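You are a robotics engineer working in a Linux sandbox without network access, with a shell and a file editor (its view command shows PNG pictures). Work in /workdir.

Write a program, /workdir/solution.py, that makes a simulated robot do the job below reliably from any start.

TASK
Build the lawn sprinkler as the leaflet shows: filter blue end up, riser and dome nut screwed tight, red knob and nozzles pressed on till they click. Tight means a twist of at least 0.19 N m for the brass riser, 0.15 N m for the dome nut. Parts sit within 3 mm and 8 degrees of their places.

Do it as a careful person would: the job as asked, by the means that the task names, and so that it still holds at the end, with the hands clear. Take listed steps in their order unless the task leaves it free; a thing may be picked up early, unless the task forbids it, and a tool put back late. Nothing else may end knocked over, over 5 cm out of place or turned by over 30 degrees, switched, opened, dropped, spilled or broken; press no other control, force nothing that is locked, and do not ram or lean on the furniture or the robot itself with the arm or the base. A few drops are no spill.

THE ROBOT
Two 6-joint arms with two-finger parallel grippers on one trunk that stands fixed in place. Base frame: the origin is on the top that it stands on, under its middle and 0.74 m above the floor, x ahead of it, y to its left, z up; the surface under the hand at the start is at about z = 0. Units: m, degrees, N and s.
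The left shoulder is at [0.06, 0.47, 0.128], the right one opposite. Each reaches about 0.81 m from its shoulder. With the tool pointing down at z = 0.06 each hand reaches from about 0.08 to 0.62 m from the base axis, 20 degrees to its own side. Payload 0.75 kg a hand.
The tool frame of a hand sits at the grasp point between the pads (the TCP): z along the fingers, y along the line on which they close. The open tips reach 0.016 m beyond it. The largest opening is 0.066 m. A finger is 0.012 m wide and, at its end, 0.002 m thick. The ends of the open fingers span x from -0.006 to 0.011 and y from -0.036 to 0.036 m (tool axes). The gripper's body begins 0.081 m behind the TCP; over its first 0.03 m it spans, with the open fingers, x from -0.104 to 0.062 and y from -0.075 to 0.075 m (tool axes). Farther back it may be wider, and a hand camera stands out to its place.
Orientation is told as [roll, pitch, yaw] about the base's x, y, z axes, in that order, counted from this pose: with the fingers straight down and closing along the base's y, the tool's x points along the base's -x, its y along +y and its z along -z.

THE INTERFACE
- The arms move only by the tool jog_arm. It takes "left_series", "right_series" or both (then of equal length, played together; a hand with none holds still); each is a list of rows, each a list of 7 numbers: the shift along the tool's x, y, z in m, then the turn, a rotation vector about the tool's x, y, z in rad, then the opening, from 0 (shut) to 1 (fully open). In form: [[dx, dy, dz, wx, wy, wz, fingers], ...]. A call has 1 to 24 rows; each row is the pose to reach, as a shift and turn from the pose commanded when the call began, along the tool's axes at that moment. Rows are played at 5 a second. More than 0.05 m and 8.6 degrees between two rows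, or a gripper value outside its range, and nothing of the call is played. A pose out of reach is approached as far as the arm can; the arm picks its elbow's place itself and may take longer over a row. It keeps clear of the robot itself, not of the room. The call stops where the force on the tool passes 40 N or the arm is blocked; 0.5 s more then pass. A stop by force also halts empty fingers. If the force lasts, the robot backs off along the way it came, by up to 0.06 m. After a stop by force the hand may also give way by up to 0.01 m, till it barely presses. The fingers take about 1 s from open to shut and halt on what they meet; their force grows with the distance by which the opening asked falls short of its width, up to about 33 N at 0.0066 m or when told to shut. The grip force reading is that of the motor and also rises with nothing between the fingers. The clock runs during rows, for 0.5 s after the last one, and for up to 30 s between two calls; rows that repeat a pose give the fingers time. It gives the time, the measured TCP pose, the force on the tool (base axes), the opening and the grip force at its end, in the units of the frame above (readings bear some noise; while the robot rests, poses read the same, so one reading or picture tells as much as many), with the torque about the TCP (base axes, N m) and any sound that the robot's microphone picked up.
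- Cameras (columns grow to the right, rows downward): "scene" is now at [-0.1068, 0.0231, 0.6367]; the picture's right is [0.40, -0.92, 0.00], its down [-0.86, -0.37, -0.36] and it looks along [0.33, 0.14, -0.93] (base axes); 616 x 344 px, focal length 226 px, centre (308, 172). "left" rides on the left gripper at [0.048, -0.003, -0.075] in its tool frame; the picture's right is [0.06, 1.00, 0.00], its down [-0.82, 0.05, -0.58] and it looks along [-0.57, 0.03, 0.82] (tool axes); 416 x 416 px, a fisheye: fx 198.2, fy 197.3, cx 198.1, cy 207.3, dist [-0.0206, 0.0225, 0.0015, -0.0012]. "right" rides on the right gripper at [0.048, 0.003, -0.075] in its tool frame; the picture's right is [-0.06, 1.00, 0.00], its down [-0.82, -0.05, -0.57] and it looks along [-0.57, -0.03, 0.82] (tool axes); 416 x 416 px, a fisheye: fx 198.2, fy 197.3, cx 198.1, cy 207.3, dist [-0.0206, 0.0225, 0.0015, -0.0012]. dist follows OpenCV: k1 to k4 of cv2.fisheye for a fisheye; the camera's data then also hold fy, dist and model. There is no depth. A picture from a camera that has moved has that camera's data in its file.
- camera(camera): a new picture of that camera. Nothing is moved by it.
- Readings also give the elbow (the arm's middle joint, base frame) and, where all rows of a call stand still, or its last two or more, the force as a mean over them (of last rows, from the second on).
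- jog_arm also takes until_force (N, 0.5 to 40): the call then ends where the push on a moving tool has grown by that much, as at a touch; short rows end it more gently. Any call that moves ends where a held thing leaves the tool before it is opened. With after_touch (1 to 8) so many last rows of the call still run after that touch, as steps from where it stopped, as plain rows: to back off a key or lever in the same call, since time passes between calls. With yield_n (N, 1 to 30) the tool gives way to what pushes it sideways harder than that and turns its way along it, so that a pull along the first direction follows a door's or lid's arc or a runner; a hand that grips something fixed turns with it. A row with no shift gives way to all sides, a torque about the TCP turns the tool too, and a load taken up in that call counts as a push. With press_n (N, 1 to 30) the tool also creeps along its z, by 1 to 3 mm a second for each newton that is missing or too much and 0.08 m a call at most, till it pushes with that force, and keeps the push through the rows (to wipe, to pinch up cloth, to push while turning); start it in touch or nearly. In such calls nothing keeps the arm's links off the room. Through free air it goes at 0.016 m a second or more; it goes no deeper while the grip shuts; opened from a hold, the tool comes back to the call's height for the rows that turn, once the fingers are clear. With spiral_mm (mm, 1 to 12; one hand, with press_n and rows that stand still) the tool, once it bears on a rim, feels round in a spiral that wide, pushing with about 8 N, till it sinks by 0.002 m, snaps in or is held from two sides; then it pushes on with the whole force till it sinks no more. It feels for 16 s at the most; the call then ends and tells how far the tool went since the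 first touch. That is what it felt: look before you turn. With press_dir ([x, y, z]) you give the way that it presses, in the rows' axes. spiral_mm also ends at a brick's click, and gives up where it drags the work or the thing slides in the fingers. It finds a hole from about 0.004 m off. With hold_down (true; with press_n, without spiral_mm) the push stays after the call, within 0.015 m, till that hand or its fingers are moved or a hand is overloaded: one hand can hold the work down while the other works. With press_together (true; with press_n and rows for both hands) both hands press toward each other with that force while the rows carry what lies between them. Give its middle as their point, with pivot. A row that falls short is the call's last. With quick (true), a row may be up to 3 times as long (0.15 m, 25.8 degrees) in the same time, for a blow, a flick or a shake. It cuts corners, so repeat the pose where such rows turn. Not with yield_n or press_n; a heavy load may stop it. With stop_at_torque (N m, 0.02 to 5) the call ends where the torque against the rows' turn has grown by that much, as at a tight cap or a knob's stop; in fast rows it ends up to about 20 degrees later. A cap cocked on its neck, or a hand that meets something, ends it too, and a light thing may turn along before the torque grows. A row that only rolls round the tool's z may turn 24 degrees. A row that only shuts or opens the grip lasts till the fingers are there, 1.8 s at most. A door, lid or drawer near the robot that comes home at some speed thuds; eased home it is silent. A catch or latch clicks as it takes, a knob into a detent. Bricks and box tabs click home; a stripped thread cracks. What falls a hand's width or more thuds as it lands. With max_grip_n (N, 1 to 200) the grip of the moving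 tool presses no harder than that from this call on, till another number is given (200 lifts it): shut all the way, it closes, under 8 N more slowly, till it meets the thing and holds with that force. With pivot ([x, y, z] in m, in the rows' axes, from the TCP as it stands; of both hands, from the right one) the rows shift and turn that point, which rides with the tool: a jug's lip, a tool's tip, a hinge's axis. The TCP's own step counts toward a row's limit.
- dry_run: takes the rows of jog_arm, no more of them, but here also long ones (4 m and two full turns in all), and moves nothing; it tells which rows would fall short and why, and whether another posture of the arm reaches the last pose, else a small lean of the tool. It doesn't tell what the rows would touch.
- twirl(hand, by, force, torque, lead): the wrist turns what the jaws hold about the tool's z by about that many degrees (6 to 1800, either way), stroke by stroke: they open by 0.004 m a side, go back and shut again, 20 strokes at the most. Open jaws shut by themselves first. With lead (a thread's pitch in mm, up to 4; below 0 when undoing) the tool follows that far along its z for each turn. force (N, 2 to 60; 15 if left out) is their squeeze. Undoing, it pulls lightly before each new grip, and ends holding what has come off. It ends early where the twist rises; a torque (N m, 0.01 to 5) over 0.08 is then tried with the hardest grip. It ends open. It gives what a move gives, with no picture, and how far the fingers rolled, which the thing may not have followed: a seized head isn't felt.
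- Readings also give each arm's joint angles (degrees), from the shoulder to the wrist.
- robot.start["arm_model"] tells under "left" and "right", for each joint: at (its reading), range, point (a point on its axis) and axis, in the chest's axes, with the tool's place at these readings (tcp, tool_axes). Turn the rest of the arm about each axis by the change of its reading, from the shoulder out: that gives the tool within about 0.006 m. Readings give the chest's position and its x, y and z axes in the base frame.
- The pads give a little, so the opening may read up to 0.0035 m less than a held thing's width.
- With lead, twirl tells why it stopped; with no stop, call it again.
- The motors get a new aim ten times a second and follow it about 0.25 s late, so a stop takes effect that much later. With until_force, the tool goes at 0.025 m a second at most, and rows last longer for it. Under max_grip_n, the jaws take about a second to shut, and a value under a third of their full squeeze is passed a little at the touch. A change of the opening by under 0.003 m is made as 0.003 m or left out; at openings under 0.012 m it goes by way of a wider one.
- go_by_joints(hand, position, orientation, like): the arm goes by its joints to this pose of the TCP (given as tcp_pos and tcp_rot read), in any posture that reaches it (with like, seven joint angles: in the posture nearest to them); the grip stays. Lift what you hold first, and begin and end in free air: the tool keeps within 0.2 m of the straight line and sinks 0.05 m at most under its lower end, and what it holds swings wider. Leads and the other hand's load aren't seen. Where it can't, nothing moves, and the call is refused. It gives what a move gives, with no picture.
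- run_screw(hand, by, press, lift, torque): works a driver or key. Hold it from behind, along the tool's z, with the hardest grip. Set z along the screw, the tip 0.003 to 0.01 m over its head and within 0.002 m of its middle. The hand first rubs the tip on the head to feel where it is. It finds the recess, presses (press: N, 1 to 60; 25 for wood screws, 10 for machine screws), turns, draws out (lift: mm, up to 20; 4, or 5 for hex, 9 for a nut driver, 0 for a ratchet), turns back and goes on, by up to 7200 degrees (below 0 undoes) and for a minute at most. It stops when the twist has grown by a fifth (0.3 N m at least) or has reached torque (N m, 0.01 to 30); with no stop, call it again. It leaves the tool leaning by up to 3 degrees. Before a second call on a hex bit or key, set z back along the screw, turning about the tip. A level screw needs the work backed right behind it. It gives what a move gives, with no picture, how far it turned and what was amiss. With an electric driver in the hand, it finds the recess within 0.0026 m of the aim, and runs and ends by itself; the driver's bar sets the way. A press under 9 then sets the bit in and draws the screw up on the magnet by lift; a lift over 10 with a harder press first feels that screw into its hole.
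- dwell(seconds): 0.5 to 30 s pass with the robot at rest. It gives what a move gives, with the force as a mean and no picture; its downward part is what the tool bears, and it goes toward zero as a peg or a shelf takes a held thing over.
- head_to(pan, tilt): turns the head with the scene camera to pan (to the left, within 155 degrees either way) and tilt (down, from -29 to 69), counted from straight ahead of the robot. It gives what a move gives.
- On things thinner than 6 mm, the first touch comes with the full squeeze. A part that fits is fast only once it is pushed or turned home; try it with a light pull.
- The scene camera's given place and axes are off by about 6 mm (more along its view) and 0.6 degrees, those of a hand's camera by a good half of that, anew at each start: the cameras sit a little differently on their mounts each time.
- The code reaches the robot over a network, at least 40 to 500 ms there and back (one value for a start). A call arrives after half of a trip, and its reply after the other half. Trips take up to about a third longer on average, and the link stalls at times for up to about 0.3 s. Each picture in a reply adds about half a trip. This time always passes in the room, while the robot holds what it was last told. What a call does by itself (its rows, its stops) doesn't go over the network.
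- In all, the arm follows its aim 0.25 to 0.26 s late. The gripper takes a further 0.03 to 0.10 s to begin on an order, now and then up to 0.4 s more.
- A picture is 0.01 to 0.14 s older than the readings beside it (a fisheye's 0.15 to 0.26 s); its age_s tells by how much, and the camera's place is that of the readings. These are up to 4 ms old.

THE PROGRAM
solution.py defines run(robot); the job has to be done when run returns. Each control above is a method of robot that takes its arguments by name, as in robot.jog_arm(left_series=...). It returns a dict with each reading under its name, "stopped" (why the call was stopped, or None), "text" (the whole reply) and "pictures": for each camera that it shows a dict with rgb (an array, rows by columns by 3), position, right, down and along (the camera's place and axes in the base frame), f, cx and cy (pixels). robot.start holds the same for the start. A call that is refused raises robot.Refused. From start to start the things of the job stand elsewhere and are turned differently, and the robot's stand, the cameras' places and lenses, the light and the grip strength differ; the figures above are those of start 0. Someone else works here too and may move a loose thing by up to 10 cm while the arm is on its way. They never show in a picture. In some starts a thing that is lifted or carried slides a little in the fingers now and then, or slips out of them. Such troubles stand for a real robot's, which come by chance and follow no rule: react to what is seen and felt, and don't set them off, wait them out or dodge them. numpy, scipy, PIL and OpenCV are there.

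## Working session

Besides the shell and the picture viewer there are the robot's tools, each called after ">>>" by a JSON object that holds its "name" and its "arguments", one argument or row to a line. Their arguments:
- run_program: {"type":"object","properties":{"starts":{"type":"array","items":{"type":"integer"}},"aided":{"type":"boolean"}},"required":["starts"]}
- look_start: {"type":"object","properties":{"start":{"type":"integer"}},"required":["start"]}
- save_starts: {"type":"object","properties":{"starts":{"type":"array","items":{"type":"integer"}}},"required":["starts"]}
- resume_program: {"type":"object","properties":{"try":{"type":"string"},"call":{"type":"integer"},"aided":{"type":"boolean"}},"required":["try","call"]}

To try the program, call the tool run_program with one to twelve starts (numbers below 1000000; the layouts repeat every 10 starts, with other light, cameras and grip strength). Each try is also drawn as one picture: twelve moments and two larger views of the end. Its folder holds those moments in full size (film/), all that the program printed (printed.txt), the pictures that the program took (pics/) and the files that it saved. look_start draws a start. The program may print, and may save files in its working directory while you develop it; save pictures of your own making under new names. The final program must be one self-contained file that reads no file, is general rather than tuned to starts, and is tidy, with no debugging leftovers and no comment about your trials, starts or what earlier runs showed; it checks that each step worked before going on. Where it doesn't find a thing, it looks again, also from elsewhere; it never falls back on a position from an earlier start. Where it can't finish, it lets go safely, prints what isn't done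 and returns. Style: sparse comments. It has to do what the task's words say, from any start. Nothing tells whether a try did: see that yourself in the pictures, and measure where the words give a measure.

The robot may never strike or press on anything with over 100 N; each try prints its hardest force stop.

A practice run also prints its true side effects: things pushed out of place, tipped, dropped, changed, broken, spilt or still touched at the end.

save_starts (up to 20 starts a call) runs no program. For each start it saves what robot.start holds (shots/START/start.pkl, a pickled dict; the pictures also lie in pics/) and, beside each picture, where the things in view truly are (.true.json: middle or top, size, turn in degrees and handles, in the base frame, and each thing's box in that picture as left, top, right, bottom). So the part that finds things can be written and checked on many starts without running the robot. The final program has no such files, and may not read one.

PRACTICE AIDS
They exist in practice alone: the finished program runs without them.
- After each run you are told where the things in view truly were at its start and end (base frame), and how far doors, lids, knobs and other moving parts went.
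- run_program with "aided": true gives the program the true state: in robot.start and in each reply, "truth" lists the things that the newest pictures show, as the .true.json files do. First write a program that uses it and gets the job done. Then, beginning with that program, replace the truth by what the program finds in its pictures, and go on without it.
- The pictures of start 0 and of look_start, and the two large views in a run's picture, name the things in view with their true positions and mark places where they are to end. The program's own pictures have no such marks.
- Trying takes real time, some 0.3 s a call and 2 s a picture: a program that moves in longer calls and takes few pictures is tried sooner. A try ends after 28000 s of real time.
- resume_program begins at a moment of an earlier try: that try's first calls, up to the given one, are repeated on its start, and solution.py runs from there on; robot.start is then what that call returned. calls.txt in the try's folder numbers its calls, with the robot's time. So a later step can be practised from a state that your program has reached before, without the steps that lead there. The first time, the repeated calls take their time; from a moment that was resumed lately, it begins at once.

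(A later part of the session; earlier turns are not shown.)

>>> {"name": "run_program", "arguments": {
  "starts": [170,171,172,174,175,176,177,178,179,180]
}}

```text
start 170: the program ran to its end; ended at 1804 s after 1029 calls; force stops 0; side effects: none; picture: runs/061_start170/film.png
truly, at the start (base frame, m): sprinkler foot middle [0.157, 0.073, 0.023], turned -90.0 degrees; water filter middle [0.09, -0.241, 0.018], turned -89.0 degrees; nylon bush middle [0.354, -0.164, 0.018], turned 108.0 degrees; nylon bush middle [0.339, -0.117, 0.018], turned 108.0 degrees; sprinkler rotor middle [0.313, 0.336, 0.016], turned -76.0 degrees; brass riser middle [0.03, -0.11, 0.013], turned -17.0 degrees; spray nozzle middle [0.278, 0.195, 0.008], turned -6.0 degrees; spray nozzle middle [0.196, 0.524, 0.008], turned 153.0 degrees; spray nozzle middle [0.201, 0.211, 0.008], turned 16.0 degrees; dome nut middle [0.346, 0.085, 0.012], turned -105.0 degrees; flow knob middle [0.216, -0.259, 0.008], turned -132.0 degrees; parts board middle [0.338, -0.115, 0.01], turned 108.0 degrees
truly, at the end (base frame, m): sprinkler foot middle [0.198, 0.073, 0.023], turned -87.0 degrees; nylon bush middle [0.197, 0.095, 0.134], turned 83.0 degrees; sprinkler rotor middle [0.202, 0.111, 0.118], turned -19.0 degrees; brass riser middle [0.197, 0.094, 0.091], turned 121.0 degrees; spray nozzle middle [0.219, 0.159, 0.137], turned -45.0 degrees; spray nozzle middle [0.13, 0.082, 0.137], turned 55.0 degrees; spray nozzle middle [0.242, 0.044, 0.137], turned 18.0 degrees; dome nut middle [0.197, 0.094, 0.151], turned 35.0 degrees; flow knob middle [0.2, 0.032, 0.044], turned -172.0 degrees
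the red knob is in place
the filter is in place
the riser is in place
the bush is in place
the rotor is in place
the bush is in place
the dome nut is in place
the nozzle is in place
the nozzle is in place
the nozzle is in place
the sprinkler is built

start 171: the program ran to its end; ended at 2174 s after 1166 calls; force stops 0; side effects: none; picture: runs/061_start171/film.png
truly, at the start (base frame, m): sprinkler foot middle [0.347, 0.125, 0.023], turned 134.0 degrees; water filter middle [0.439, -0.097, 0.018], turned 47.0 degrees; nylon bush middle [0.17, -0.082, 0.018], turned 35.0 degrees; nylon bush middle [0.211, -0.054, 0.018], turned 35.0 degrees; sprinkler rotor middle [0.52, 0.339, 0.016], turned 32.0 degrees; brass riser middle [0.547, 0.035, 0.013], turned -88.0 degrees; spray nozzle middle [0.483, 0.183, 0.008], turned 161.0 degrees; spray nozzle middle [0.479, -0.01, 0.008], turned 53.0 degrees; spray nozzle middle [0.596, 0.22, 0.008], turned 158.0 degrees; dome nut middle [0.419, -0.041, 0.012], turned -31.0 degrees; flow knob middle [0.387, -0.13, 0.008], turned -137.0 degrees; leaflet middle [0.226, 0.309, 0.133], turned 57.0 degrees; parts board middle [0.213, -0.052, 0.01], turned 35.0 degrees
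truly, at the end (base frame, m): sprinkler foot middle [0.347, 0.126, 0.023], turned 134.0 degrees; nylon bush middle [0.362, 0.111, 0.134], turned -85.0 degrees; sprinkler rotor middle [0.367, 0.127, 0.118], turned -18.0 degrees; brass riser middle [0.361, 0.11, 0.091], turned 122.0 degrees; spray nozzle middle [0.407, 0.06, 0.137], turned 17.0 degrees; spray nozzle middle [0.295, 0.097, 0.137], turned 52.0 degrees; spray nozzle middle [0.383, 0.175, 0.137], turned 44.0 degrees; dome nut middle [0.361, 0.11, 0.151], turned -52.0 degrees; flow knob middle [0.318, 0.155, 0.044], turned -137.0 degrees
the red knob is in place
the filter is in place
the riser is in place
the bush is in place
the rotor is in place
the bush is in place
the dome nut is in place
the nozzle is in place
the nozzle is in place
the nozzle is in place
the sprinkler is built

start 172: the simulator could not run this start; take another

start 174: the program ran to its end; ended at 2032 s after 1146 calls; force stops 0; side effects: none; picture: runs/061_start174/film.png
truly, at the start (base frame, m): sprinkler foot middle [0.418, 0.098, 0.023], turned 34.0 degrees; water filter middle [0.279, 0.137, 0.007], turned -26.0 degrees; nylon bush middle [0.22, -0.199, 0.018], turned 35.0 degrees; nylon bush middle [0.261, -0.17, 0.018], turned 35.0 degrees; sprinkler rotor middle [0.5, 0.338, 0.016], turned 36.0 degrees; brass riser middle [0.278, -0.008, 0.013], turned -57.0 degrees; spray nozzle middle [0.43, -0.111, 0.008], turned 7.0 degrees; spray nozzle middle [0.658, 0.294, 0.008], turned -145.0 degrees; spray nozzle middle [0.662, 0.212, 0.008], turned 27.0 degrees; dome nut middle [0.176, -0.021, 0.012], turned 37.0 degrees; flow knob middle [0.191, 0.107, 0.008], turned -102.0 degrees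; parts board middle [0.263, -0.169, 0.01], turned 35.0 degrees
truly, at the end (base frame, m): sprinkler foot middle [0.418, 0.098, 0.023], turned 29.0 degrees; nylon bush middle [0.4, 0.087, 0.134], turned 80.0 degrees; sprinkler rotor middle [0.417, 0.088, 0.118], turned -87.0 degrees; brass riser middle [0.399, 0.088, 0.091], turned 5.0 degrees; spray nozzle middle [0.369, 0.026, 0.137], turned 105.0 degrees; spray nozzle middle [0.468, 0.09, 0.137], turned 42.0 degrees; spray nozzle middle [0.363, 0.144, 0.137], turned 112.0 degrees; dome nut middle [0.399, 0.088, 0.151], turned 94.0 degrees; flow knob middle [0.453, 0.118, 0.044], turned -46.0 degrees
the red knob is in place
the filter is in place
the right arm was held up: stopped in row 24 (right hand): the held thing left the tool; the commanded pose is now the measured one
the riser is in place
the bush is in place
the rotor is in place
the bush is in place
the dome nut is in place
the nozzle is in place
the nozzle is in place
the nozzle is in place
the sprinkler is built

start 175: the program ran to its end; ended at 1671 s after 737 calls; force stops 0; side effects: none; picture: runs/061_start175/film.png
truly, at the start (base frame, m): sprinkler foot middle [0.318, 0.022, 0.023], turned -44.0 degrees; water filter middle [0.299, -0.126, 0.018], turned -99.0 degrees; nylon bush middle [0.531, -0.18, 0.018], turned 127.0 degrees; nylon bush middle [0.501, -0.139, 0.018], turned 127.0 degrees; sprinkler rotor middle [0.133, 0.171, 0.016], turned -128.0 degrees; brass riser middle [0.518, -0.263, 0.013], turned -54.0 degrees; spray nozzle middle [0.16, 0.34, 0.008], turned 23.0 degrees; spray nozzle middle [0.075, 0.01, 0.008], turned -69.0 degrees; spray nozzle middle [0.099, 0.345, 0.008], turned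 23.0 degrees; dome nut middle [0.598, -0.139, 0.012], turned 161.0 degrees; flow knob middle [0.397, -0.219, 0.008], turned -31.0 degrees; leaflet middle [0.183, -0.297, 0.133], turned 150.0 degrees
truly, at the end (base frame, m): sprinkler foot middle [0.313, 0.023, 0.023], turned -47.0 degrees; nylon bush middle [0.299, 0.038, 0.134], turned 176.0 degrees; sprinkler rotor middle [0.312, 0.028, 0.118], turned -126.0 degrees; brass riser middle [0.298, 0.038, 0.091], turned -180.0 degrees; spray nozzle middle [0.16, 0.34, 0.008], turned 23.0 degrees; spray nozzle middle [0.24, 0.204, 0.008], turned 151.0 degrees; spray nozzle middle [0.099, 0.345, 0.008], turned 23.0 degrees; dome nut middle [0.673, -0.176, 0.012], turned 165.0 degrees; flow knob middle [0.341, -0.007, 0.044], turned -114.0 degrees
the red knob is in place
the filter is in place
the riser is in place
the bush is in place
the rotor is in place
the bush is in place
the dome nut is not where it was
no grip on the dome nut was found
no grip on the dome nut was found
no grip on the dome nut was found
no grip on the dome nut was found
no grip on the dome nut was found
no grip on the dome nut was found
no grip on the dome nut was found
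no grip on the dome nut was found
no grip on the dome nut was found
no grip on the dome nut was found
no grip on the dome nut was found
the dome nut could not be fitted
not fitted: dome nut, nozzle, nozzle, nozzle

start 176: the program ran to its end; ended at 1972 s after 1139 calls; force stops 0; side effects: none; picture: runs/061_start176/film.png
truly, at the start (base frame, m): sprinkler foot middle [0.191, 0.141, 0.023], turned -138.0 degrees; water filter middle [0.287, 0.236, 0.018], turned 124.0 degrees; nylon bush middle [0.398, 0.469, 0.018], turned -112.0 degrees; nylon bush middle [0.38, 0.423, 0.018], turned -112.0 degrees; sprinkler rotor middle [0.028, -0.174, 0.016], turned 146.0 degrees; brass riser middle [0.141, 0.334, 0.013], turned -4.0 degrees; spray nozzle middle [0.037, 0.165, 0.008], turned -126.0 degrees; spray nozzle middle [-0.019, 0.211, 0.008], turned 99.0 degrees; spray nozzle middle [0.093, -0.022, 0.008], turned -139.0 degrees; dome nut middle [0.191, 0.42, 0.012], turned -55.0 degrees; flow knob middle [0.442, 0.353, 0.008], turned 166.0 degrees; parts board middle [0.379, 0.421, 0.01], turned -112.0 degrees; leaflet middle [0.525, 0.07, 0.133], turned -151.0 degrees
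truly, at the end (base frame, m): sprinkler foot middle [0.192, 0.146, 0.023], turned -135.0 degrees; nylon bush middle [0.207, 0.161, 0.134], turned -91.0 degrees; sprinkler rotor middle [0.191, 0.157, 0.118], turned 105.0 degrees; brass riser middle [0.207, 0.161, 0.091], turned -177.0 degrees; spray nozzle middle [0.225, 0.227, 0.137], turned -50.0 degrees; spray nozzle middle [0.255, 0.113, 0.137], turned 97.0 degrees; spray nozzle middle [0.142, 0.144, 0.137], turned 135.0 degrees; dome nut middle [0.207, 0.161, 0.151], turned -119.0 degrees; flow knob middle [0.163, 0.118, 0.044], turned 168.0 degrees
the red knob is in place
the filter is in place
the riser is in place
the bush is in place
the rotor is in place
the bush is in place
the dome nut is not in the fingers
the dome nut is in place
the nozzle is in place
the nozzle is in place
the nozzle is in place
the sprinkler is built

start 177: the program ran to its end; ended at 1710 s after 1039 calls; force stops 0; side effects: none; picture: runs/061_start177/film.png
truly, at the start (base frame, m): sprinkler foot middle [0.302, -0.095, 0.023], turned 24.0 degrees; water filter middle [0.163, -0.352, 0.018], turned 169.0 degrees; nylon bush middle [0.219, -0.385, 0.018], turned 84.0 degrees; nylon bush middle [0.225, -0.335, 0.018], turned 84.0 degrees; sprinkler rotor middle [0.068, 0.188, 0.016], turned 74.0 degrees; brass riser middle [0.076, -0.098, 0.013], turned 77.0 degrees; spray nozzle middle [0.219, 0.138, 0.008], turned -140.0 degrees; spray nozzle middle [0.127, 0.073, 0.008], turned 66.0 degrees; spray nozzle middle [0.203, 0.298, 0.008], turned 24.0 degrees; dome nut middle [0.252, -0.472, 0.012], turned 35.0 degrees; flow knob middle [0.299, -0.384, 0.008], turned 164.0 degrees; parts board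 middle [0.225, -0.333, 0.01], turned 84.0 degrees
truly, at the end (base frame, m): sprinkler foot middle [0.301, -0.095, 0.023], turned 25.0 degrees; sprinkler rotor middle [0.272, -0.118, 0.118], turned 149.0 degrees; brass riser middle [0.282, -0.104, 0.091], turned -173.0 degrees; spray nozzle middle [0.246, -0.162, 0.137], turned -12.0 degrees; spray nozzle middle [0.349, -0.105, 0.137], turned -120.0 degrees; spray nozzle middle [0.248, -0.044, 0.137], turned 63.0 degrees; dome nut middle [0.282, -0.104, 0.151], turned 77.0 degrees; flow knob middle [0.338, -0.078, 0.044], turned 165.0 degrees
the red knob is in place
the filter is in place
the riser is in place
the bush is in place
the rotor is in place
the bush is in place
the dome nut is in place
the nozzle is in place
the nozzle is in place
the nozzle is in place
the sprinkler is built

start 178: the program ran to its end; ended at 2304 s after 1210 calls; force stops 0; side effects: none; picture: runs/061_start178/film.png
truly, at the start (base frame, m): sprinkler foot middle [0.291, 0.113, 0.023], turned -103.0 degrees; water filter middle [0.038, -0.141, 0.018], turned -26.0 degrees; nylon bush middle [0.108, -0.168, 0.018], turned 92.0 degrees; nylon bush middle [0.107, -0.118, 0.018], turned 92.0 degrees; sprinkler rotor middle [0.009, 0.271, 0.016], turned 147.0 degrees; brass riser middle [0.287, -0.371, 0.013], turned -149.0 degrees; spray nozzle middle [0.215, 0.282, 0.008], turned 121.0 degrees; spray nozzle middle [0.06, 0.124, 0.008], turned -175.0 degrees; spray nozzle middle [0.321, 0.274, 0.008], turned 87.0 degrees; dome nut middle [0.193, -0.333, 0.012], turned 75.0 degrees; flow knob middle [-0.008, -0.297, 0.008], turned 178.0 degrees
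truly, at the end (base frame, m): sprinkler foot middle [0.291, 0.113, 0.023], turned -103.0 degrees; nylon bush middle [0.296, 0.134, 0.134], turned 123.0 degrees; sprinkler rotor middle [0.295, 0.117, 0.118], turned 178.0 degrees; brass riser middle [0.296, 0.133, 0.091], turned -120.0 degrees; spray nozzle middle [0.238, 0.17, 0.137], turned 175.0 degrees; spray nozzle middle [0.293, 0.066, 0.137], turned -10.0 degrees; spray nozzle middle [0.356, 0.165, 0.137], turned -33.0 degrees; dome nut middle [0.296, 0.133, 0.151], turned 75.0 degrees; flow knob middle [0.282, 0.073, 0.044], turned 148.0 degrees
the red knob is in place
the filter is in place
the riser is in place
the bush is in place
the rotor is in place
the bush is in place
the dome nut is in place
the nozzle is in place
the nozzle is not where it was
the nozzle is in place
the nozzle is in place
the sprinkler is built

start 179: the program ran to its end; ended at 2114 s after 1265 calls; force stops 0; side effects: none; picture: runs/061_start179/film.png
truly, at the start (base frame, m): sprinkler foot middle [0.392, 0.111, 0.023], turned 42.0 degrees; water filter middle [0.517, -0.015, 0.018], turned -119.0 degrees; nylon bush middle [0.146, -0.129, 0.018], turned 73.0 degrees; nylon bush middle [0.161, -0.081, 0.018], turned 73.0 degrees; sprinkler rotor middle [0.479, 0.415, 0.016], turned -113.0 degrees; brass riser middle [0.149, -0.26, 0.013], turned 157.0 degrees; spray nozzle middle [0.609, 0.204, 0.008], turned 141.0 degrees; spray nozzle middle [0.315, 0.211, 0.008], turned 143.0 degrees; spray nozzle middle [0.663, 0.076, 0.008], turned 43.0 degrees; dome nut middle [0.47, 0.006, 0.012], turned -120.0 degrees; flow knob middle [0.203, 0.071, 0.008], turned 150.0 degrees; parts board middle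 [0.161, -0.079, 0.01], turned 73.0 degrees; leaflet middle [0.142, 0.254, 0.133], turned 37.0 degrees
truly, at the end (base frame, m): sprinkler foot middle [0.391, 0.111, 0.023], turned 41.0 degrees; nylon bush middle [0.375, 0.098, 0.134], turned 21.0 degrees; sprinkler rotor middle [0.365, 0.084, 0.118], turned 143.0 degrees; brass riser middle [0.375, 0.097, 0.091], turned -120.0 degrees; spray nozzle middle [0.349, 0.161, 0.137], turned 98.0 degrees; spray nozzle middle [0.443, 0.089, 0.137], turned 86.0 degrees; spray nozzle middle [0.334, 0.044, 0.137], turned -156.0 degrees; dome nut middle [0.375, 0.097, 0.151], turned -117.0 degrees; flow knob middle [0.421, 0.138, 0.044], turned -179.0 degrees
the red knob is in place
the filter is in place
the riser is in place
the bush is in place
the rotor is in place
the bush is in place
the dome nut is in place
the nozzle is in place
the nozzle is in place
the nozzle is in place
the sprinkler is built

start 180: the program ran to its end; ended at 2062 s after 1095 calls; force stops 0; side effects: none; picture: runs/061_start180/film.png
truly, at the start (base frame, m): sprinkler foot middle [0.157, 0.073, 0.023], turned -90.0 degrees; water filter middle [0.09, -0.241, 0.018], turned -89.0 degrees; nylon bush middle [0.354, -0.164, 0.018], turned 108.0 degrees; nylon bush middle [0.339, -0.117, 0.018], turned 108.0 degrees; sprinkler rotor middle [0.313, 0.336, 0.016], turned -76.0 degrees; brass riser middle [0.03, -0.11, 0.013], turned -17.0 degrees; spray nozzle middle [0.278, 0.195, 0.008], turned -6.0 degrees; spray nozzle middle [0.196, 0.524, 0.008], turned 153.0 degrees; spray nozzle middle [0.201, 0.211, 0.008], turned 16.0 degrees; dome nut middle [0.346, 0.085, 0.012], turned -105.0 degrees; flow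 knob middle [0.216, -0.259, 0.008], turned -132.0 degrees; parts board middle [0.338, -0.115, 0.01], turned 108.0 degrees
truly, at the end (base frame, m): sprinkler foot middle [0.201, 0.083, 0.023], turned -83.0 degrees; nylon bush middle [0.198, 0.104, 0.134], turned 75.0 degrees; sprinkler rotor middle [0.202, 0.121, 0.118], turned -15.0 degrees; brass riser middle [0.198, 0.104, 0.091], turned -168.0 degrees; spray nozzle middle [0.215, 0.17, 0.137], turned -17.0 degrees; spray nozzle middle [0.132, 0.086, 0.137], turned 68.0 degrees; spray nozzle middle [0.246, 0.057, 0.137], turned 92.0 degrees; dome nut middle [0.198, 0.104, 0.151], turned 128.0 degrees; flow knob middle [0.206, 0.042, 0.044], turned -166.0 degrees
the red knob is in place
the filter is in place
the riser is in place
the bush is in place
the rotor is in place
the bush is in place
the dome nut is in place
the nozzle is in place
the nozzle is in place
the nozzle is in place
the sprinkler is built
```

```bash
cd /workdir/dev; cat hands.py
```

```text
# ---------------------------------------------------------------- picking up and setting down

BACK, LIFT, SPARE = frame(-0.045 * Z), 0.035 * Z, 0.015
HEADINGS = np.arange(0, 360, 30.0)
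ASKEW = 14  # degrees that the hand can make up for
STOPOVER = 2.5  # what setting a thing down on the way costs, in the units of `strain`
Grip = namedtuple('Grip', 'cost arm hold pitch azimuth')


def strain(arm, poses, spare):
    """How awkward it is for an arm to go through tool poses; infinite where a joint has not `spare` degrees left."""
    Q = arm.chain.ik(np.stack(poses))
    free, lean = leeway(Q).min(0), np.degrees(np.arccos(np.clip(-poses[0][..., 2, 2], -1, 1)))
    cost = 5 / (np.maximum(free, 0) + 2) + 3 * (free < 2.5) + (lean / 45) ** 2 + (Q[0, ..., 3] / 100) ** 2
    return np.where((free > spare) & (lean < 68) & (np.abs(Q - Q[0]).max((0, -1)) < 35), cost, np.inf)


def visit(T):
    return T, T @ BACK, shifted(T, LIFT)


def drawn_back(arm, T):
    """A tool pose drawn back along the fingers; by less than usual where the arm's reach ends."""
    poses = T @ frame(np.linspace(BACK[:3, 3], -0.02 * Z, 4))
    return poses[np.argmax(leeway(arm.chain.ik(poses)) > 0)]


def carrying(arm, pose, axes):
    """The tool pose, turned nearly like `axes`, that puts the held thing's axis where `pose` has it."""
    axis, point = axes @ arm.grasp[:3, 2], arm.held.hold.height * Z
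    R = turn(np.cross(axis, pose[:3, 2]), min(angle(axis, pose[:3, 2]), ASKEW)) @ axes
    return frame(apply(pose, point) - R @ apply(arm.grasp, point), R)


def sight_load(arm, view):
    """How the held thing sits in the fingers. The farther it seems to have slid, the better it must fit."""
    kind, tool, pivot = arm.load.kind, arm.pose, arm.held.hold.height * Z
    (across, along, tilt), point, lead = kind.slip, apply(arm.grasp, pivot), 0.05
    placed = partial(fit, [view], kind.close_up, axes=tool[:3, :3], pivot=pivot)
    best = near = placed(tool @ arm.grasp, (1, 0.4, 0.8, 0.7, 1.5, 3), reaches=(4, 3, 2, 2))
    for swivel in kind.swivels:
        found = placed(tool @ frame(point, turn(Y, swivel)) @ shifted(arm.grasp, -point),
                       (across, 0.4, along, 0.7, tilt, 3), reaches=(9, 6, 3, 2, 2))
        slide = np.linalg.norm(apply(found.pose, pivot) - apply(near.pose, pivot))
        gain = found.quality - near.quality - 0.018 * slide / MM - abs(swivel) / 500
        if gain > lead:
            best, lead = found, gain
    return best


class Handler:
    def __init__(self, link, room, scout):
        self.link, self.room, self.scout, self.doubt, self.tried = link, room, scout, 0.0, []
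        known = [t.middle[:2] for t in room.things] + [arm.chain.shoulder[:2] for arm in room.arms]
        self.table = ConvexHull(known).equations

    def price(self, arm, thing, hold, poses):
        """Strain and crowding for each of many ways, given as the tool poses that they go through.

        After failures, `doubt` varies the choice and allows the joints nearer to their limits."""
        cost = strain(arm, poses, 0.3 if self.doubt else 2.5)
        ok = np.isfinite(cost)
        if ok.any():
            room = np.min([self.room.clearance(arm, arm.chain.ik(T[ok]), hold.width + SPARE, thing)
                           for T in poses[:2]], 0)
            tightness = 0.004 / np.clip(room, 0.003, 0.015) + np.maximum(3 - room / MM, 0)
            cost[ok] += np.where(room > -0.003, tightness, np.inf)
        return cost + hold.risk + self.doubt * self.room.random.uniform(size=cost.shape)

    def grips(self, thing, pose, hold, route=visit, weight=1, bias=0):
        """The best grip on a thing at `pose` for each arm and pitch; `bias` is a cost for each azimuth."""
        pitch, azimuth = np.meshgrid(hold.pitches, hold.azimuths, indexing='ij')
        found = {}
        for arm in self.room.arms:
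            costs = self.price(arm, thing, hold, route(pose @ hold.tool(pitch, azimuth))) + bias
            for p, row in zip(hold.pitches, costs):
                if np.isfinite(row.min()):
                    found[arm, p] = Grip(weight * row.min(), arm, hold, p, hold.azimuths[row.argmin()])
        return found

    def all_grips(self, thing, holds=None, shift=np.zeros(3), route=visit):
        return [grip for hold in holds or thing.kind.holds
                for grip in self.grips(thing, shifted(thing.pose, shift), hold, route).values()]

    def effort(self, thing, shift=np.zeros(3)):
        return min([grip.cost for grip in self.all_grips(thing, shift=shift)] + [np.inf])

    def easiest(self, thing, *holds, route=visit):
        grips = self.all_grips(thing, holds) or self.all_grips(thing, holds, route=route)
        if not grips:
            raise Trouble(f'no grip on the {thing.kind.name} was found')
        return min(grips, key=lambda grip: grip.cost)

    def free_spots(self, thing):
        line = np.arange(-0.6, 0.7, 0.035)
        spots = np.stack(np.meshgrid(line, line, [0.0]), -1).reshape(-1, 3)
        spots = spots[(spots[:, :2] @ self.table[:, :2].T + self.table[:, 2]).max(1) < -0.02]
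        return spots[self.room.distance(spots, [thing]) > 0.025]

    def crowding(self, thing, poses, *ignored):
        """What it costs to leave a thing in each of many poses."""
        bulk = thing.kind.bulk
        P = (poses[..., None, :3, :3] @ bulk[:, :3, None])[..., 0] + poses[..., None, :3, 3]
        room = (self.room.distance(P * [1, 1, 0], [thing, *ignored]) - bulk[:, 3]).min(-1)
        cramp = sum(np.maximum(0.28 - np.linalg.norm(poses[..., :2, 3] - arm.chain.shoulder[:2], axis=-1), 0)
                    for arm in self.room.arms)
        return np.where(room > 0.012, 0.02 / np.clip(room, 0.012, 0.04) - 0.5 + 15 * cramp, np.inf)

    def stopovers(self, thing, fittings):
        """Poses on the table; for each arm and pitch, the whole cost of getting the thing fitted by way of each."""
        kind = thing.kind
        places = frame(self.free_spots(thing)[:, None], about('z', HEADINGS))
        poses = np.stack([places @ rest for rest in kind.stops[:1 if thing.upright else None]])
        stop = self.crowding(thing, poses) + STOPOVER

        def taking(costs):
            return np.concatenate([np.repeat(costs[:1].min(-1, keepdims=True), len(HEADINGS), -1), costs[1:]])

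        onward = np.full(poses.shape[:3], np.inf)
        for grip in sorted(fittings.values(), key=lambda grip: grip.cost)[:5]:
            T = places @ kind.final.tool(grip.pitch, kind.final.azimuths[0])
            cost = self.price(grip.arm, thing, kind.final, visit(T[None]))
            onward[:1] = np.minimum(onward[:1], taking(cost) + grip.cost)
        costs = {(hold, arm, pitch): self.price(arm, thing, hold, visit(poses @ hold.level(pitch)))
                 for hold in kind.holds for arm in self.room.arms for pitch in hold.pitches}
        for _ in range(2):
            for cost in costs.values():
                onward = np.minimum(onward, taking(cost) + (cost + stop + onward).min(initial=np.inf))
        return poses.reshape(-1, 4, 4), {key: (cost + stop + onward).ravel() for key, cost in costs.items()}

    def choose(self, thing, fittings):
        """The next grip on a thing; with a pose and tool axes if it is to be set down first."""
        picks = self.grips(thing, thing.pose, thing.kind.final) if thing.upright else {}
        ways = [(picks[k].cost + fittings[k].cost, picks[k], None, None) for k in picks.keys() & fittings.keys()]
        if min([way[0] for way in ways] + [np.inf]) > min(grip.cost for grip in fittings.values()) + STOPOVER + 1.5:
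            poses, costs = self.stopovers(thing, fittings)
            far = np.linalg.norm(poses[:, :3, 3] - thing.middle, axis=1)
            for grip in self.all_grips(thing):
                cost = grip.cost + costs[grip.hold, grip.arm, grip.pitch] + far
                if np.isfinite(cost).any():
                    pose = poses[cost.argmin()]
                    ways.append((cost.min(), grip, pose, (pose @ grip.hold.level(grip.pitch))[:3, :3]))
        if not ways:
            raise Trouble(f'no grip on the {thing.kind.name} was found')
        return min(ways, key=lambda way: way[0])[1:]

    def fetch(self, thing, fittings):
        """Gets a thing into a hand in one of the grips in which it can be fitted, and returns that grip."""
        for _ in range(7):
            self.draw_near(thing)
            grip, pose, axes = self.choose(thing, fittings)
            try:
                self.pick(thing, grip)
            except Moved:
                continue
            if pose is None:
                return fittings[grip.arm, grip.pitch]
            self.set_down(grip.arm, pose, axes)
            if thing.kind is not thing.kind.proper:
                self.scout.locate(thing)
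        raise Trouble(f'the {thing.kind.name} was not brought within reach')

    def rakings(self, thing, rotor):
        """Ways to sweep a thing into reach with a spoke of the rotor: the grip, and the tool's first and last pose."""
        hold, posts = ROTOR.holds[0], thing.posts()
        pitch, azimuth = np.meshgrid(hold.pitches, hold.azimuths, indexing='ij')
        tools = hold.tool(pitch, azimuth)
        picks = {arm: self.price(arm, rotor, hold, visit(rotor.pose @ tools)) for arm in self.room.arms}
        for way, length in product(np.arange(0, 360, 7.5), (0.05, 0.07, 0.09, 0.11)):
            stroke = length * heading(way)
            after = (self.effort(thing, stroke) + self.crowding(thing, shifted(thing.pose, stroke)[None])[0]
                     + 10 * length)
            behind = (((thing.middle - posts[:, :3]) @ heading(way)) + posts[:, 2]).max() + 0.0035
            if after == np.inf:
                continue
            for side, spoke, reach in product((80, -80, 95, -95), (0, 120, 240), (0.05, 0.061)):
                hub = thing.middle * [1, 1, 0] - reach * heading(way + side) - behind * heading(way) + 0.002 * Z
                ends = frame([hub - 0.008 * heading(way), hub + stroke], turn(Z, way + side + spoke))
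                first, last = ends[:, None, None] @ tools
                poses = first, last, shifted(first, LIFT), shifted(last, LIFT)
                risk = after + 100 * reach + abs(side) / 10 + self.crowding(rotor, ends, thing).sum()
                for arm, pick in picks.items() if risk < np.inf else ():
                    cost = pick + self.price(arm, rotor, hold, poses) + risk
                    k = np.unravel_index(cost.argmin(), cost.shape)
                    if cost[k] < np.inf:
                        yield Grip(cost[k], arm, hold, pitch[k], azimuth[k]), first[k], last[k]

    def rake(self, thing, rotor):
        """Sweeps a thing in; if need be, the rotor is first passed to the nearer arm."""
        ways = list(self.rakings(thing, rotor))
        arm = min(self.room.arms, key=lambda arm: np.linalg.norm(arm.chain.shoulder - thing.middle))
        if not ways and (arm, 0) not in self.grips(rotor, rotor.pose, ROTOR.final):
            grip, pose, axes = self.choose(rotor, {(arm, 0): Grip(0, arm, ROTOR.final, 0, 0)})
            self.pick(rotor, grip)
            self.set_down(grip.arm, pose, axes)
            ways = list(self.rakings(thing, rotor))
        for grip, first, last in sorted(ways, key=lambda way: way[0].cost)[:1]:
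            debug('rake', (last - first)[:2, 3] / MM)
            arm, thing.handled = grip.arm, True
            self.pick(rotor, grip)
            self.room.go(arm, arm.chain.ik(shifted(first, LIFT)))
            arm.glide(shifted(first, 0.009 * Z), 0.008)
            arm.close_in(first, grip.hold.pinch)
            arm.glide(last, 0.003)
            thing.pose = shifted(thing.pose, (last - first)[:3, 3])
            arm.glide(shifted(last, LIFT), 0.008)
            self.put_away(arm)
            self.scout.locate(thing)

    def tow(self, rotor):
        """Drags the rotor by a barb to where its hub can be gripped."""
        grip = self.easiest(rotor, *map(BarbHold, BARBS))
        strokes = np.vstack([length * heading(HEADINGS).T for length in (0.04, 0.07)])
        ends = shifted(rotor.pose, strokes)
        cost = (self.price(grip.arm, rotor, grip.hold, visit(ends @ grip.hold.tool(grip.pitch, grip.azimuth)))
                + self.crowding(rotor, ends) + [self.effort(rotor, stroke) for stroke in strokes])
        if cost.min() == np.inf:
            raise Trouble('there is no place for the rotor')
        debug('tow', strokes[cost.argmin()][:2] / MM)
        try:
            self.take(rotor, grip)
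            grip.arm.glide(shifted(grip.arm.pose, strokes[cost.argmin()]), 0.003)
        finally:
            if grip.arm.load:
                self.let_go(grip.arm)
        self.withdraw(grip.arm)
        self.scout.locate(rotor)

    def draw_near(self, thing):
        """Gets a thing that no hand can grip into reach, as long as the rotor is still loose."""
        rotor = next(t for t in self.room.things if t.kind is ROTOR)
        if thing.base or rotor.base or self.effort(thing) < np.inf:
            return
        if self.effort(rotor) == np.inf:
            self.tow(rotor)
        if thing is not rotor:
            self.rake(thing, rotor)

    def take(self, thing, grip):
        """Shuts a hand on a thing."""
        arm, hold, tool = grip.arm, grip.hold, grip.hold.tool(grip.pitch, grip.azimuth)
        debug('take', thing.kind.name, arm.hand[0], int(grip.pitch), round(grip.cost, 1))
        self.tried.append(thing)
        self.room.hand_over(arm)
        arm.opening = (hold.width + SPARE) / JAW
        self.room.go(arm, arm.chain.ik(drawn_back(arm, thing.pose @ tool)))
        planned = thing.pose @ tool
        if not self.scout.refresh(thing, arm.look()):
            raise Trouble(f'the {thing.kind.name} is not where it was')
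        T = thing.pose @ tool
        if np.linalg.norm(difference(T, planned) / np.repeat([0.006, 0.15], 3)) > 1:
            if self.price(arm, thing, hold, visit(T[None]))[0] == np.inf:
                raise Moved(f'the {thing.kind.name} has moved')
            arm.glide(drawn_back(arm, T))
        arm.glide(T @ frame(-0.018 * Z))
        self.link.robot.note(tag='pregrasp', kind=thing.kind.name, pose=thing.pose)
        if not self.scout.refresh(thing, arm.look()):
            arm.glide(drawn_back(arm, T))
            raise Trouble(f'the {thing.kind.name} is not where it was')
        T = thing.pose @ tool
        arm.glide(T @ frame(-0.005 * Z))
        left = arm.close_in(T, hold.pinch, T[:3, 2], 4.5 * MM)
        if left > 2.5 * MM:
            arm.glide(drawn_back(arm, T))
            raise Trouble(f'the fingers met something beside the {thing.kind.name}')
        if left > 0.4 * MM:
            arm.push(0)
        arm.grasp = shifted(inv(tool), (apply(inv(arm.pose) @ T, hold.pinch) - hold.pinch) * [1, 0, 1])
        arm.grip(0, max_grip_n=thing.kind.squeeze)
        arm.load, arm.held = thing, grip
        self.check_grip(arm)

    def check_grip(self, arm, corners=0.0):
        if not -7 * MM < arm.gap - arm.held.hold.width < 3 * MM + corners:
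            raise Trouble(f'the {arm.load.kind.name} is not in the fingers')

    def pick(self, thing, grip):
        self.take(thing, grip)
        thing.base, thing.handled = None, True
        grip.arm.glide(shifted(grip.arm.pose, LIFT), 0.008)
        self.check_grip(grip.arm)

    def measure_load(self, arm, view):
        self.check_grip(arm)
        view = self.scout.singling_out([arm.load], view)
        found = sight_load(arm, view)
        if found.quality < 0.4:
            found = max(found, sight_load(arm, view.shaded()), key=lambda f: f.quality)
        self.link.robot.note(tag='inhand', kind=arm.load.kind.name, was=arm.grasp, wide=inv(arm.pose) @ found.pose, near=inv(arm.pose) @ found.pose, quality=(found.quality, found.quality), count=found.count, tool=arm.pose, height=arm.held.hold.height)
        if found.quality < 0.3:
            raise Trouble(f'the {arm.load.kind.name} is not seen in the fingers')
        arm.grasp = inv(arm.pose) @ found.pose

    def let_go(self, arm):
        thing, arm.load = arm.load, None
        if not thing.fitted:
            self.room.move(thing, arm.pose @ arm.grasp)
        arm.grip(max(arm.gap, arm.held.hold.width) + SPARE - 0.003)

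    def withdraw(self, arm):
        """Gets a hand out of close quarters, letting go of what it should not carry off."""
        if arm.load and (arm.load.base or arm.load.kind is FOOT or arm.empty):
            self.let_go(arm)
        if arm.pose[2, 3] < 0.21:
            with suppress(Trouble):
                arm.glide(shifted(arm.pose, LIFT) if arm.load else drawn_back(arm, arm.pose), 0.008)

    def put_away(self, arm):
        """Sets down what a hand holds, somewhere near."""
        thing, grip = arm.load, arm.held
        thing.pose = arm.pose @ arm.grasp
        places = frame(self.free_spots(thing)[:, None], about('z', HEADINGS)).reshape(-1, 4, 4)
        poses = np.vstack([places @ rest for rest in thing.kind.stops])
        tools = poses @ grip.hold.level(grip.pitch)
        cost = (self.price(arm, thing, grip.hold, visit(tools)) + self.crowding(thing, poses)
                + 3 * np.linalg.norm(poses[:, :3, 3] - thing.middle, axis=1) - poses[:, 2, 2])
        if cost.min() == np.inf:
            raise Trouble(f'there is no place for the {thing.kind.name}')
        self.set_down(arm, poses[cost.argmin()], tools[cost.argmin(), :3, :3])

    def set_down(self, arm, pose, axes):
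        thing = arm.load
        debug('set', (pose[:2, 3] * 100).round(), 'up' * bool(pose[2, 2] > 0.9))
        self.room.go(arm, arm.chain.ik(shifted(carrying(arm, pose, axes), LIFT)))
        with suppress(Trouble):
            self.measure_load(arm, arm.look())
        if arm.empty:
            raise Trouble(f'the {thing.kind.name} has slipped out')
        T = carrying(arm, pose, axes)
        balls, radii = body(arm, arm.chain.ik(T), arm.gap, False)
        T = shifted(T, max(0, (radii - balls[0, :, 2]).max()) * Z)
        with suppress(Halt):
            arm.glide(shifted(T, 0.009 * Z))
        with suppress(Halt):
            arm.close_in(shifted(T, -2 * MM * Z), arm.held.hold.pinch, patience=3.5 * MM)
        self.let_go(arm)
        R = align(thing.pose[:3, 2], pose[:3, 2]) @ thing.pose[:3, :3] if thing.upright else pose[:3, :3]
        thing.pose = frame(pose[:3, 3] + (thing.pose[:3, 3] - pose[:3, 3]) * [1, 1, 0], R)
        arm.glide(drawn_back(arm, arm.pose), 0.008)
```

```bash
cd /workdir/dev; cat parts.py
```

```text
# ---------------------------------------------------------------- the things

class Stance:
    """A way of resting on the table, with points that show the thing and points beside it."""

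    def __init__(self, solids, colours, pose, period, cell):
        self.pose, self.period, self.cell = pose, period, cell * MM
        extent = max(np.linalg.norm(apply(pose @ s.T, s.centre)[:2]) + s.reach for s in solids) + 0.015
        pitch = self.cell / 3
        line = np.arange(-extent, extent, pitch)
        grid = np.stack(np.meshgrid(line, line, [0.0]), -1).reshape(-1, 3)
        depth, colour, _ = cast([(solids, shifted(pose, -10 * Z))], unit(grid - 10 * Z))
        solid = np.isfinite(depth).reshape(len(line), -1)
        grid[:, 2] = np.where(solid.ravel(), 10 - depth, 0)
        grid[:, 2] = np.maximum(grid[:, 2] - 0.003, 0.7 * grid[:, 2])
        self.marks = []
        for c in (c for c in colours if c in colour):
            own = (colour == c).reshape(solid.shape)
            core = cv2.distanceTransform(own.astype(np.uint8), cv2.DIST_L2, 3).ravel() * pitch
            inner = grid[core > min(0.002, 0.6 * core.max())]
            away = cv2.distanceTransform((~own).astype(np.uint8), cv2.DIST_L2, 3).ravel() * pitch
            outer = grid[(away > 1.3 * self.cell) & (away < 2.6 * self.cell)] * [1, 1, 0] + 0.7 * inner[:, 2].mean() * Z
            self.marks.append((c, scatter(inner, 36), scatter(outer, 36)))
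        inner = self.marks[0][1]
        self.core = inner[np.argsort(np.linalg.norm(inner[:, :2], axis=1))[:4]]


def scatter(points, count):
    chosen, far = [0], np.full(len(points), np.inf)
    while len(chosen) < min(count, len(points)):
        far = np.minimum(far, np.linalg.norm(points[:, :2] - points[chosen[-1], :2], axis=1))
        chosen.append(far.argmax())
    return points[chosen]


def lying(radius, middle, droop=0.0):
    return frame(radius * MM * Z, turn(Y, 90 + droop)) @ frame(-middle * MM * Z)


PITCHES = (0, 5, 10, 17, 25, 35, 40, 45, 55, 70, 90, 110, 130, 140)


class Hold:
    """A way of pinching a thing: how far up its axis, how wide it is there, how far the hand may lean from it."""

    def __init__(self, height, width, lean, azimuths=range(0, 360, 10), centred=False, least=0, risk=0.0):
        self.height, self.width, self.azimuths = height * MM, width * MM, np.array(azimuths, float)
        self.pitches = np.array([s * p for p in PITCHES if least <= p <= lean for s in ((1, -1) if p else (1,))], float)
        self.pinch, self.risk = np.array([0 if centred else 2.7, 0, 13]) * MM, risk

    def tool(self, pitch, azimuth):
        """The tool's pose in the thing's frame."""
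        R, a = grip_axes(azimuth, pitch), np.radians(pitch)
        height = np.maximum(self.height, (1.5 + 3 * np.cos(a) + 5.3 * np.abs(np.sin(a))) * MM * (np.abs(pitch) < 60))
        return frame(height[..., None] * Z - R @ self.pinch, R)

    def level(self, pitch):
        """The same, on the side that is up when the thing lies."""
        return self.tool(pitch, 180.0 * (pitch < 0))


class EndHold(Hold):
    """Pinching a lying thing from end to end; the sign of the pitch tells which way round."""

    def __init__(self, length):
        super().__init__(length / 2, length, 0, risk=1.5)
        self.pitches = np.array([1.0, -1.0])

    def tool(self, pitch, azimuth):
        R = about('z', azimuth) @ about('x', 90 * pitch) @ about('y', 90)
        return frame(self.height * Z - R @ self.pinch, R)

    def level(self, pitch):
        return self.tool(pitch, 0.0)


class BarbHold(Hold):
    """Pinching the rotor by the collar of a barb."""

    def __init__(self, barb):
        super().__init__(21, 15.8, 55)
        self.barb = barb * MM

    def tool(self, pitch, azimuth):
        return shifted(super().tool(pitch, azimuth), self.barb)


class Kind:
    """A sort of thing. Its frame has z along its axis, from the lower end; sizes are in mm.

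    `bulk` lists cylinders (x, y, z, radius, half height) that fill it. It is fitted in the first of its `holds` and
    moved about in the others. `slip` is how far it may be seen to shift in the fingers: across, along and in degrees.
    `flips` are the turns that hardly change its outline, `details` small solids that show how it has swivelled
    in the fingers.
    Once it has been handled, it is looked for as its `fallen` kind. `wobble` is how far it may tilt where it lies."""

    wobble = 0.01

    def __init__(self, name, solids, colours, rests, bulk, holds=(None,), squeeze=200, cell=3.0, faint=0.45,
                 slip=(4, 4, 10), proper=None, flips=(), details=()):
        self.name, self.solids, self.colours, self.rests, self.cell = name, solids, colours, rests, cell
        self.bulk, self.final, self.holds, self.squeeze = np.array(bulk, float) * MM, holds[0], holds[1:], squeeze
        self.faint, self.slip, self.proper, self.fallen, self.flips = faint, slip, proper or self, self, flips
        self.close_up, self.swivels = [*solids, *details], (0, -30, 30) if details else (0,)
        self.stops = [np.eye(4)] + [pose for pose, _ in rests if abs(pose[2, 2]) < 0.5]
        self.middle = Z * ((self.bulk[:, 2] + self.bulk[:, 4]).max() / 2)

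    @cached_property
    def stances(self):
        return [Stance(self.solids, self.colours, pose, period, self.cell) for pose, period in self.rests]

    def doubles(self, pose):
        return [pose @ flip for flip in self.flips]

    def play(self, pose):
        """How far it may be tilted about either level axis, in degrees."""
        return [0.01 if pose[2, 2] > 0.9 else self.wobble] * 2


class Tumbler(Kind):
    """A round thing that may lie at any tilt, and whose colour does not tell which way it points."""

    wobble = 15

    def doubles(self, pose):
        middle = apply(pose, self.middle)
        return [frame(middle, turn(Z, a)) @ shifted(pose, -middle) for a in range(45, 360, 45)]


def prism(radius, z0, z1, sides):
    return [radius * heading(360 * (k + 0.5) / sides) + z * Z for k in range(sides) for z in (z0, z1)]


def box(xs, ys, zs):
    return [(x, y, z) for x in xs for y in ys for z in zs]


UPRIGHT = (np.eye(4), 0)
STEM = np.array([62.3, 0, 0])
BARBS = [68 * heading(a) for a in (0, 120, 240)]

FOOT = Kind('foot', [
    Lathe([(0, 0, GREEN), (85, 0, GREEN), (85, 6.2, GREEN), (21, 24, GREEN), (21, 34, GREEN), (10.6, 34, GREEN),
           (10.6, 45.5, BRASS), (7.05, 45.5, DARK), (7.05, 20, DARK), (0, 20, DARK)]),
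    Lathe([(10, 15, GREEN), (10, 95.6, ORANGE), (12.8, 95.6, ORANGE), (12.8, 104, ORANGE), (7.8, 104, ORANGE),
           (7.8, 127, ORANGE), (0, 127, ORANGE)], (0, 0, 16.8), X),
    Lathe([(11, 10, GREEN), (11, 34.4, GREEN), (2.9, 34.4, GREEN), (2.9, 39, BRASS), (2.9, 44, BRASS),
           (0, 44, BRASS)], STEM)],
    (GREEN, ORANGE), [(np.eye(4), 360)],
    [(0, 0, 3, 85, 3), (0, 0, 30, 21, 4), (0, 0, 40, 11, 6), (62, 0, 28, 11, 6.5), (62, 0, 39, 3, 5)]
    + [(x, 0, 17, 10.5, 10) for x in (28, 42, 76, 88)] + [(x, 0, 17, 13, 13) for x in (101, 116)],
    [Hold(41, 21, 45)], cell=7)
KNOB = Kind('red knob', [Lathe([(0, 0, RED), (15, 0, RED), (15, 14.5, RED), (13.6, 16, RED), (0, 16, RED)])],
            (RED,), [UPRIGHT, (lying(15, 8), 360)], [(0, 0, 8, 15, 8)],
            [Hold(7.5, 30, 25), Hold(7.5, 30, 140), EndHold(16)], cell=4)
FILTER = Kind('filter', [Lathe([(0, 0, GREY), (5, 0, GREY), (6.2, 3, GREY), (6.2, 24, BLUE), (6.4, 24, BLUE),
                                (6.4, 36, BLUE), (0, 36, BLUE)])],
              (BLUE, GREY), [UPRIGHT, (lying(6.4, 30), 360)], [(0, 0, z, 6.4, 4.5) for z in (4.5, 13.5, 22.5, 31.5)],
              [Hold(31.5, 13, 25), Hold(30.5, 13, 140), EndHold(36)], squeeze=14, slip=(3, 2, 2))
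RISER = Kind('riser', [
    Block(prism(18.25, 0, 25.8, 6), BRASS),
    Lathe([(15.7, 25, BRASS), (15.7, 28.7, BRASS), (8.4, 34.7, BRASS), (8.4, 58, BRASS), (12.8, 58, BRASS),
           (12.8, 59.8, BRASS), (4.63, 59.8, BRASS), (4.63, 104, BRASS), (3.7, 104, BRASS), (3.7, 112, BRASS),
           (2.7, 113, BRASS), (0, 113, BRASS)])],
    (BRASS,), [(lying(14.1, 45, 6), 360), (np.eye(4), 60)],
    [(0, 0, 7, 17, 7), (0, 0, 22, 17, 8), (0, 0, 37, 8.5, 7), (0, 0, 51, 8.5, 7), (0, 0, 59, 12, 2)]
    + [(0, 0, z, 4.3, 5) for z in (67, 77, 87, 97, 108)],
    [Hold(22.5, 32, 0, range(30, 360, 60), True), Hold(18, 36, 140, range(0, 360, 30)),
     Hold(44, 17, 90, range(0, 360, 30), least=70, risk=1.5)], cell=4)
BUSH = Kind('bush', [Lathe([(5.2, 0, WHITE), (12, 0, TABLE), (12, 8, WHITE), (5.2, 8, TABLE), (5.2, 0, TABLE)])],
            (WHITE,), [(frame(14 * MM * Z), 0), UPRIGHT], [(0, 0, 4, 12, 4)],
            [Hold(4.8, 24, 20), Hold(4.8, 24, 140)], faint=0.12, slip=(3, 2, 3))
ROTOR = Kind('rotor', [Lathe([(0, 0, BRASS), (16, 0, BRASS), (16, 28, BRASS), (4.6, 28, DARK), (4.6, 1, DARK),
                              (0, 1, DARK)])]
             + [Lathe([(3.55, 10, BRASS), (3.55, 64, BRASS)], (0, 0, 5.8), b) for b in BARBS]
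             + [Lathe([(0, 5, BRASS), (3.6, 5, BRASS), (3.6, 20, BRASS), (7.9, 20, BRASS), (7.9, 23.8, BRASS),
                       (3.05, 23.8, BRASS), (3.05, 31.6, BRASS), (0, 31.6, BRASS)], b) for b in BARBS],
             (BRASS,), [(np.eye(4), 120)],
             [(0, 0, 14, 16, 14)] + [(*(f * b[:2]), z, r, h) for b in BARBS for f, z, r, h in (
                 (0.35, 6, 6, 3.5), (0.55, 6, 6, 3.5), (0.75, 6, 6, 3.5), (1, 13, 8, 11), (1, 28, 3, 4))],
             [Hold(19, 32, 25), Hold(19, 32, 55)], cell=4)
HUB = Hold(19, 32, 0, centred=True)
DOME = [(13.8, 11, BRASS), (13, 15.1, BRASS), (10.6, 18.7, BRASS), (6.9, 21.4, BRASS), (2.4, 22.8, BRASS),
        (0, 23, BRASS)]
# The nut's wall mirrors the table while it stands, so its outline is no exact guide then.
NUT = Kind('dome nut', [Lathe(DOME), Lathe([(0, 0, BRASS), (13.8, 0, BRASS), DOME[0]], traced=False)],
           (BRASS,), [UPRIGHT], [(0, 0, 7, 14.2, 7), (0, 0, 18, 11, 5)],
           [Hold(6.5, 28.4, 0, centred=True), Hold(6.5, 28.4, 55)], cell=4, slip=(1, 3, 1))
NUT.fallen = Tumbler(
    'dome nut', [Lathe([(0, 0, BRASS), (14, 0, BRASS), (14, 11, BRASS)] + DOME[1:])], (BRASS,),
    [UPRIGHT, (lying(13.9, 9.2), 360), (lying(13.9, 9.2, 55), 360)], [(0, 0, 11.5, 14.2, 11.5)],
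    [NUT.final, Hold(6.5, 28.4, 140), EndHold(23)], cell=4, proper=NUT)
NOZZLE = Kind('nozzle', [Lathe([(0, 0, ORANGE), (7.9, 0, ORANGE), (7.9, 15, ORANGE), (4.8, 21, ORANGE),
                                (0, 21, ORANGE)])],
              (ORANGE,), [(lying(8, 10), 360), UPRIGHT], [(0, 0, 5, 8, 5), (0, 0, 15.5, 8, 5.5)],
              [Hold(8.5, 16, 25), Hold(8.5, 16, 140), EndHold(21)], flips=[frame(21 * MM * Z, turn(X, 180))],
              details=[Lathe([(1.2, 21.02, DARK), (0, 21.02, DARK)])])
POSTS = [np.array([x, 0, 14]) for x in (2, 51.5)]
BOARD = Kind('board', [Block(box((-75, 75), (-22, 22), (0, 6)), WOOD), Block(box((-75, -31), (-22, 22), (0, 20)), WOOD)]
             + [Lathe([(5.5, 0, TABLE), (11.7, 0, TABLE), (11.7, 7.7, WHITE), (5.5, 7.7, WHITE)], p) for p in POSTS],
             (WOOD, WHITE), [(np.eye(4), 360)],
             [(x, y, 3, 13, 3) for x in range(-20, 70, 21) for y in (-11, 11)]
             + [(x, y, 10, 13, 10) for x in (-64, -42) for y in (-11, 11)] + [(p[0], 0, 10, 9, 7) for p in POSTS],
             cell=4, faint=0.35, flips=[frame(R=turn(Z, 180))])

# The leaflet leans on a stand that faces its own x; the ellipses are its green drawings.
EASEL = np.array([[0.098, 0.0], [-0.058, 0.268], [-0.098, 0.0]])
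EASEL_HALF = 0.211
DRAWINGS = np.array([[-159, 222, 38, 19], [-72, 201, 28, 13], [45, 200, 40, 13], [144, 201, 22, 11],
                     [-57, 114, 20, 9], [-159, 27, 18, 9], [-34, 31, 28, 13], [114, 50, 30, 33]]) * MM


def fingers(gap):
    h = gap / MM / 2
    blades = [[(x, s * (h + y), 16) for x in (-1.6, 8.2) for y in (0.2, 1.8)]
              + [(x, s * (h + y), -14) for x in (-12, 14.4) for y in (3.1, 15)] for s in (1, -1)]
    roots = [[(x, s * (h + y), -13.9) for x in (-12, 14.4) for y in (3.1, 15)]
             + [(x, s * (h + y), -55) for x in (-27, 28) for y in (5, 32)] for s in (1, -1)]
    return [Block(b, DARK) for b in blades] + [Block(b, DARK, False) for b in roots]
```

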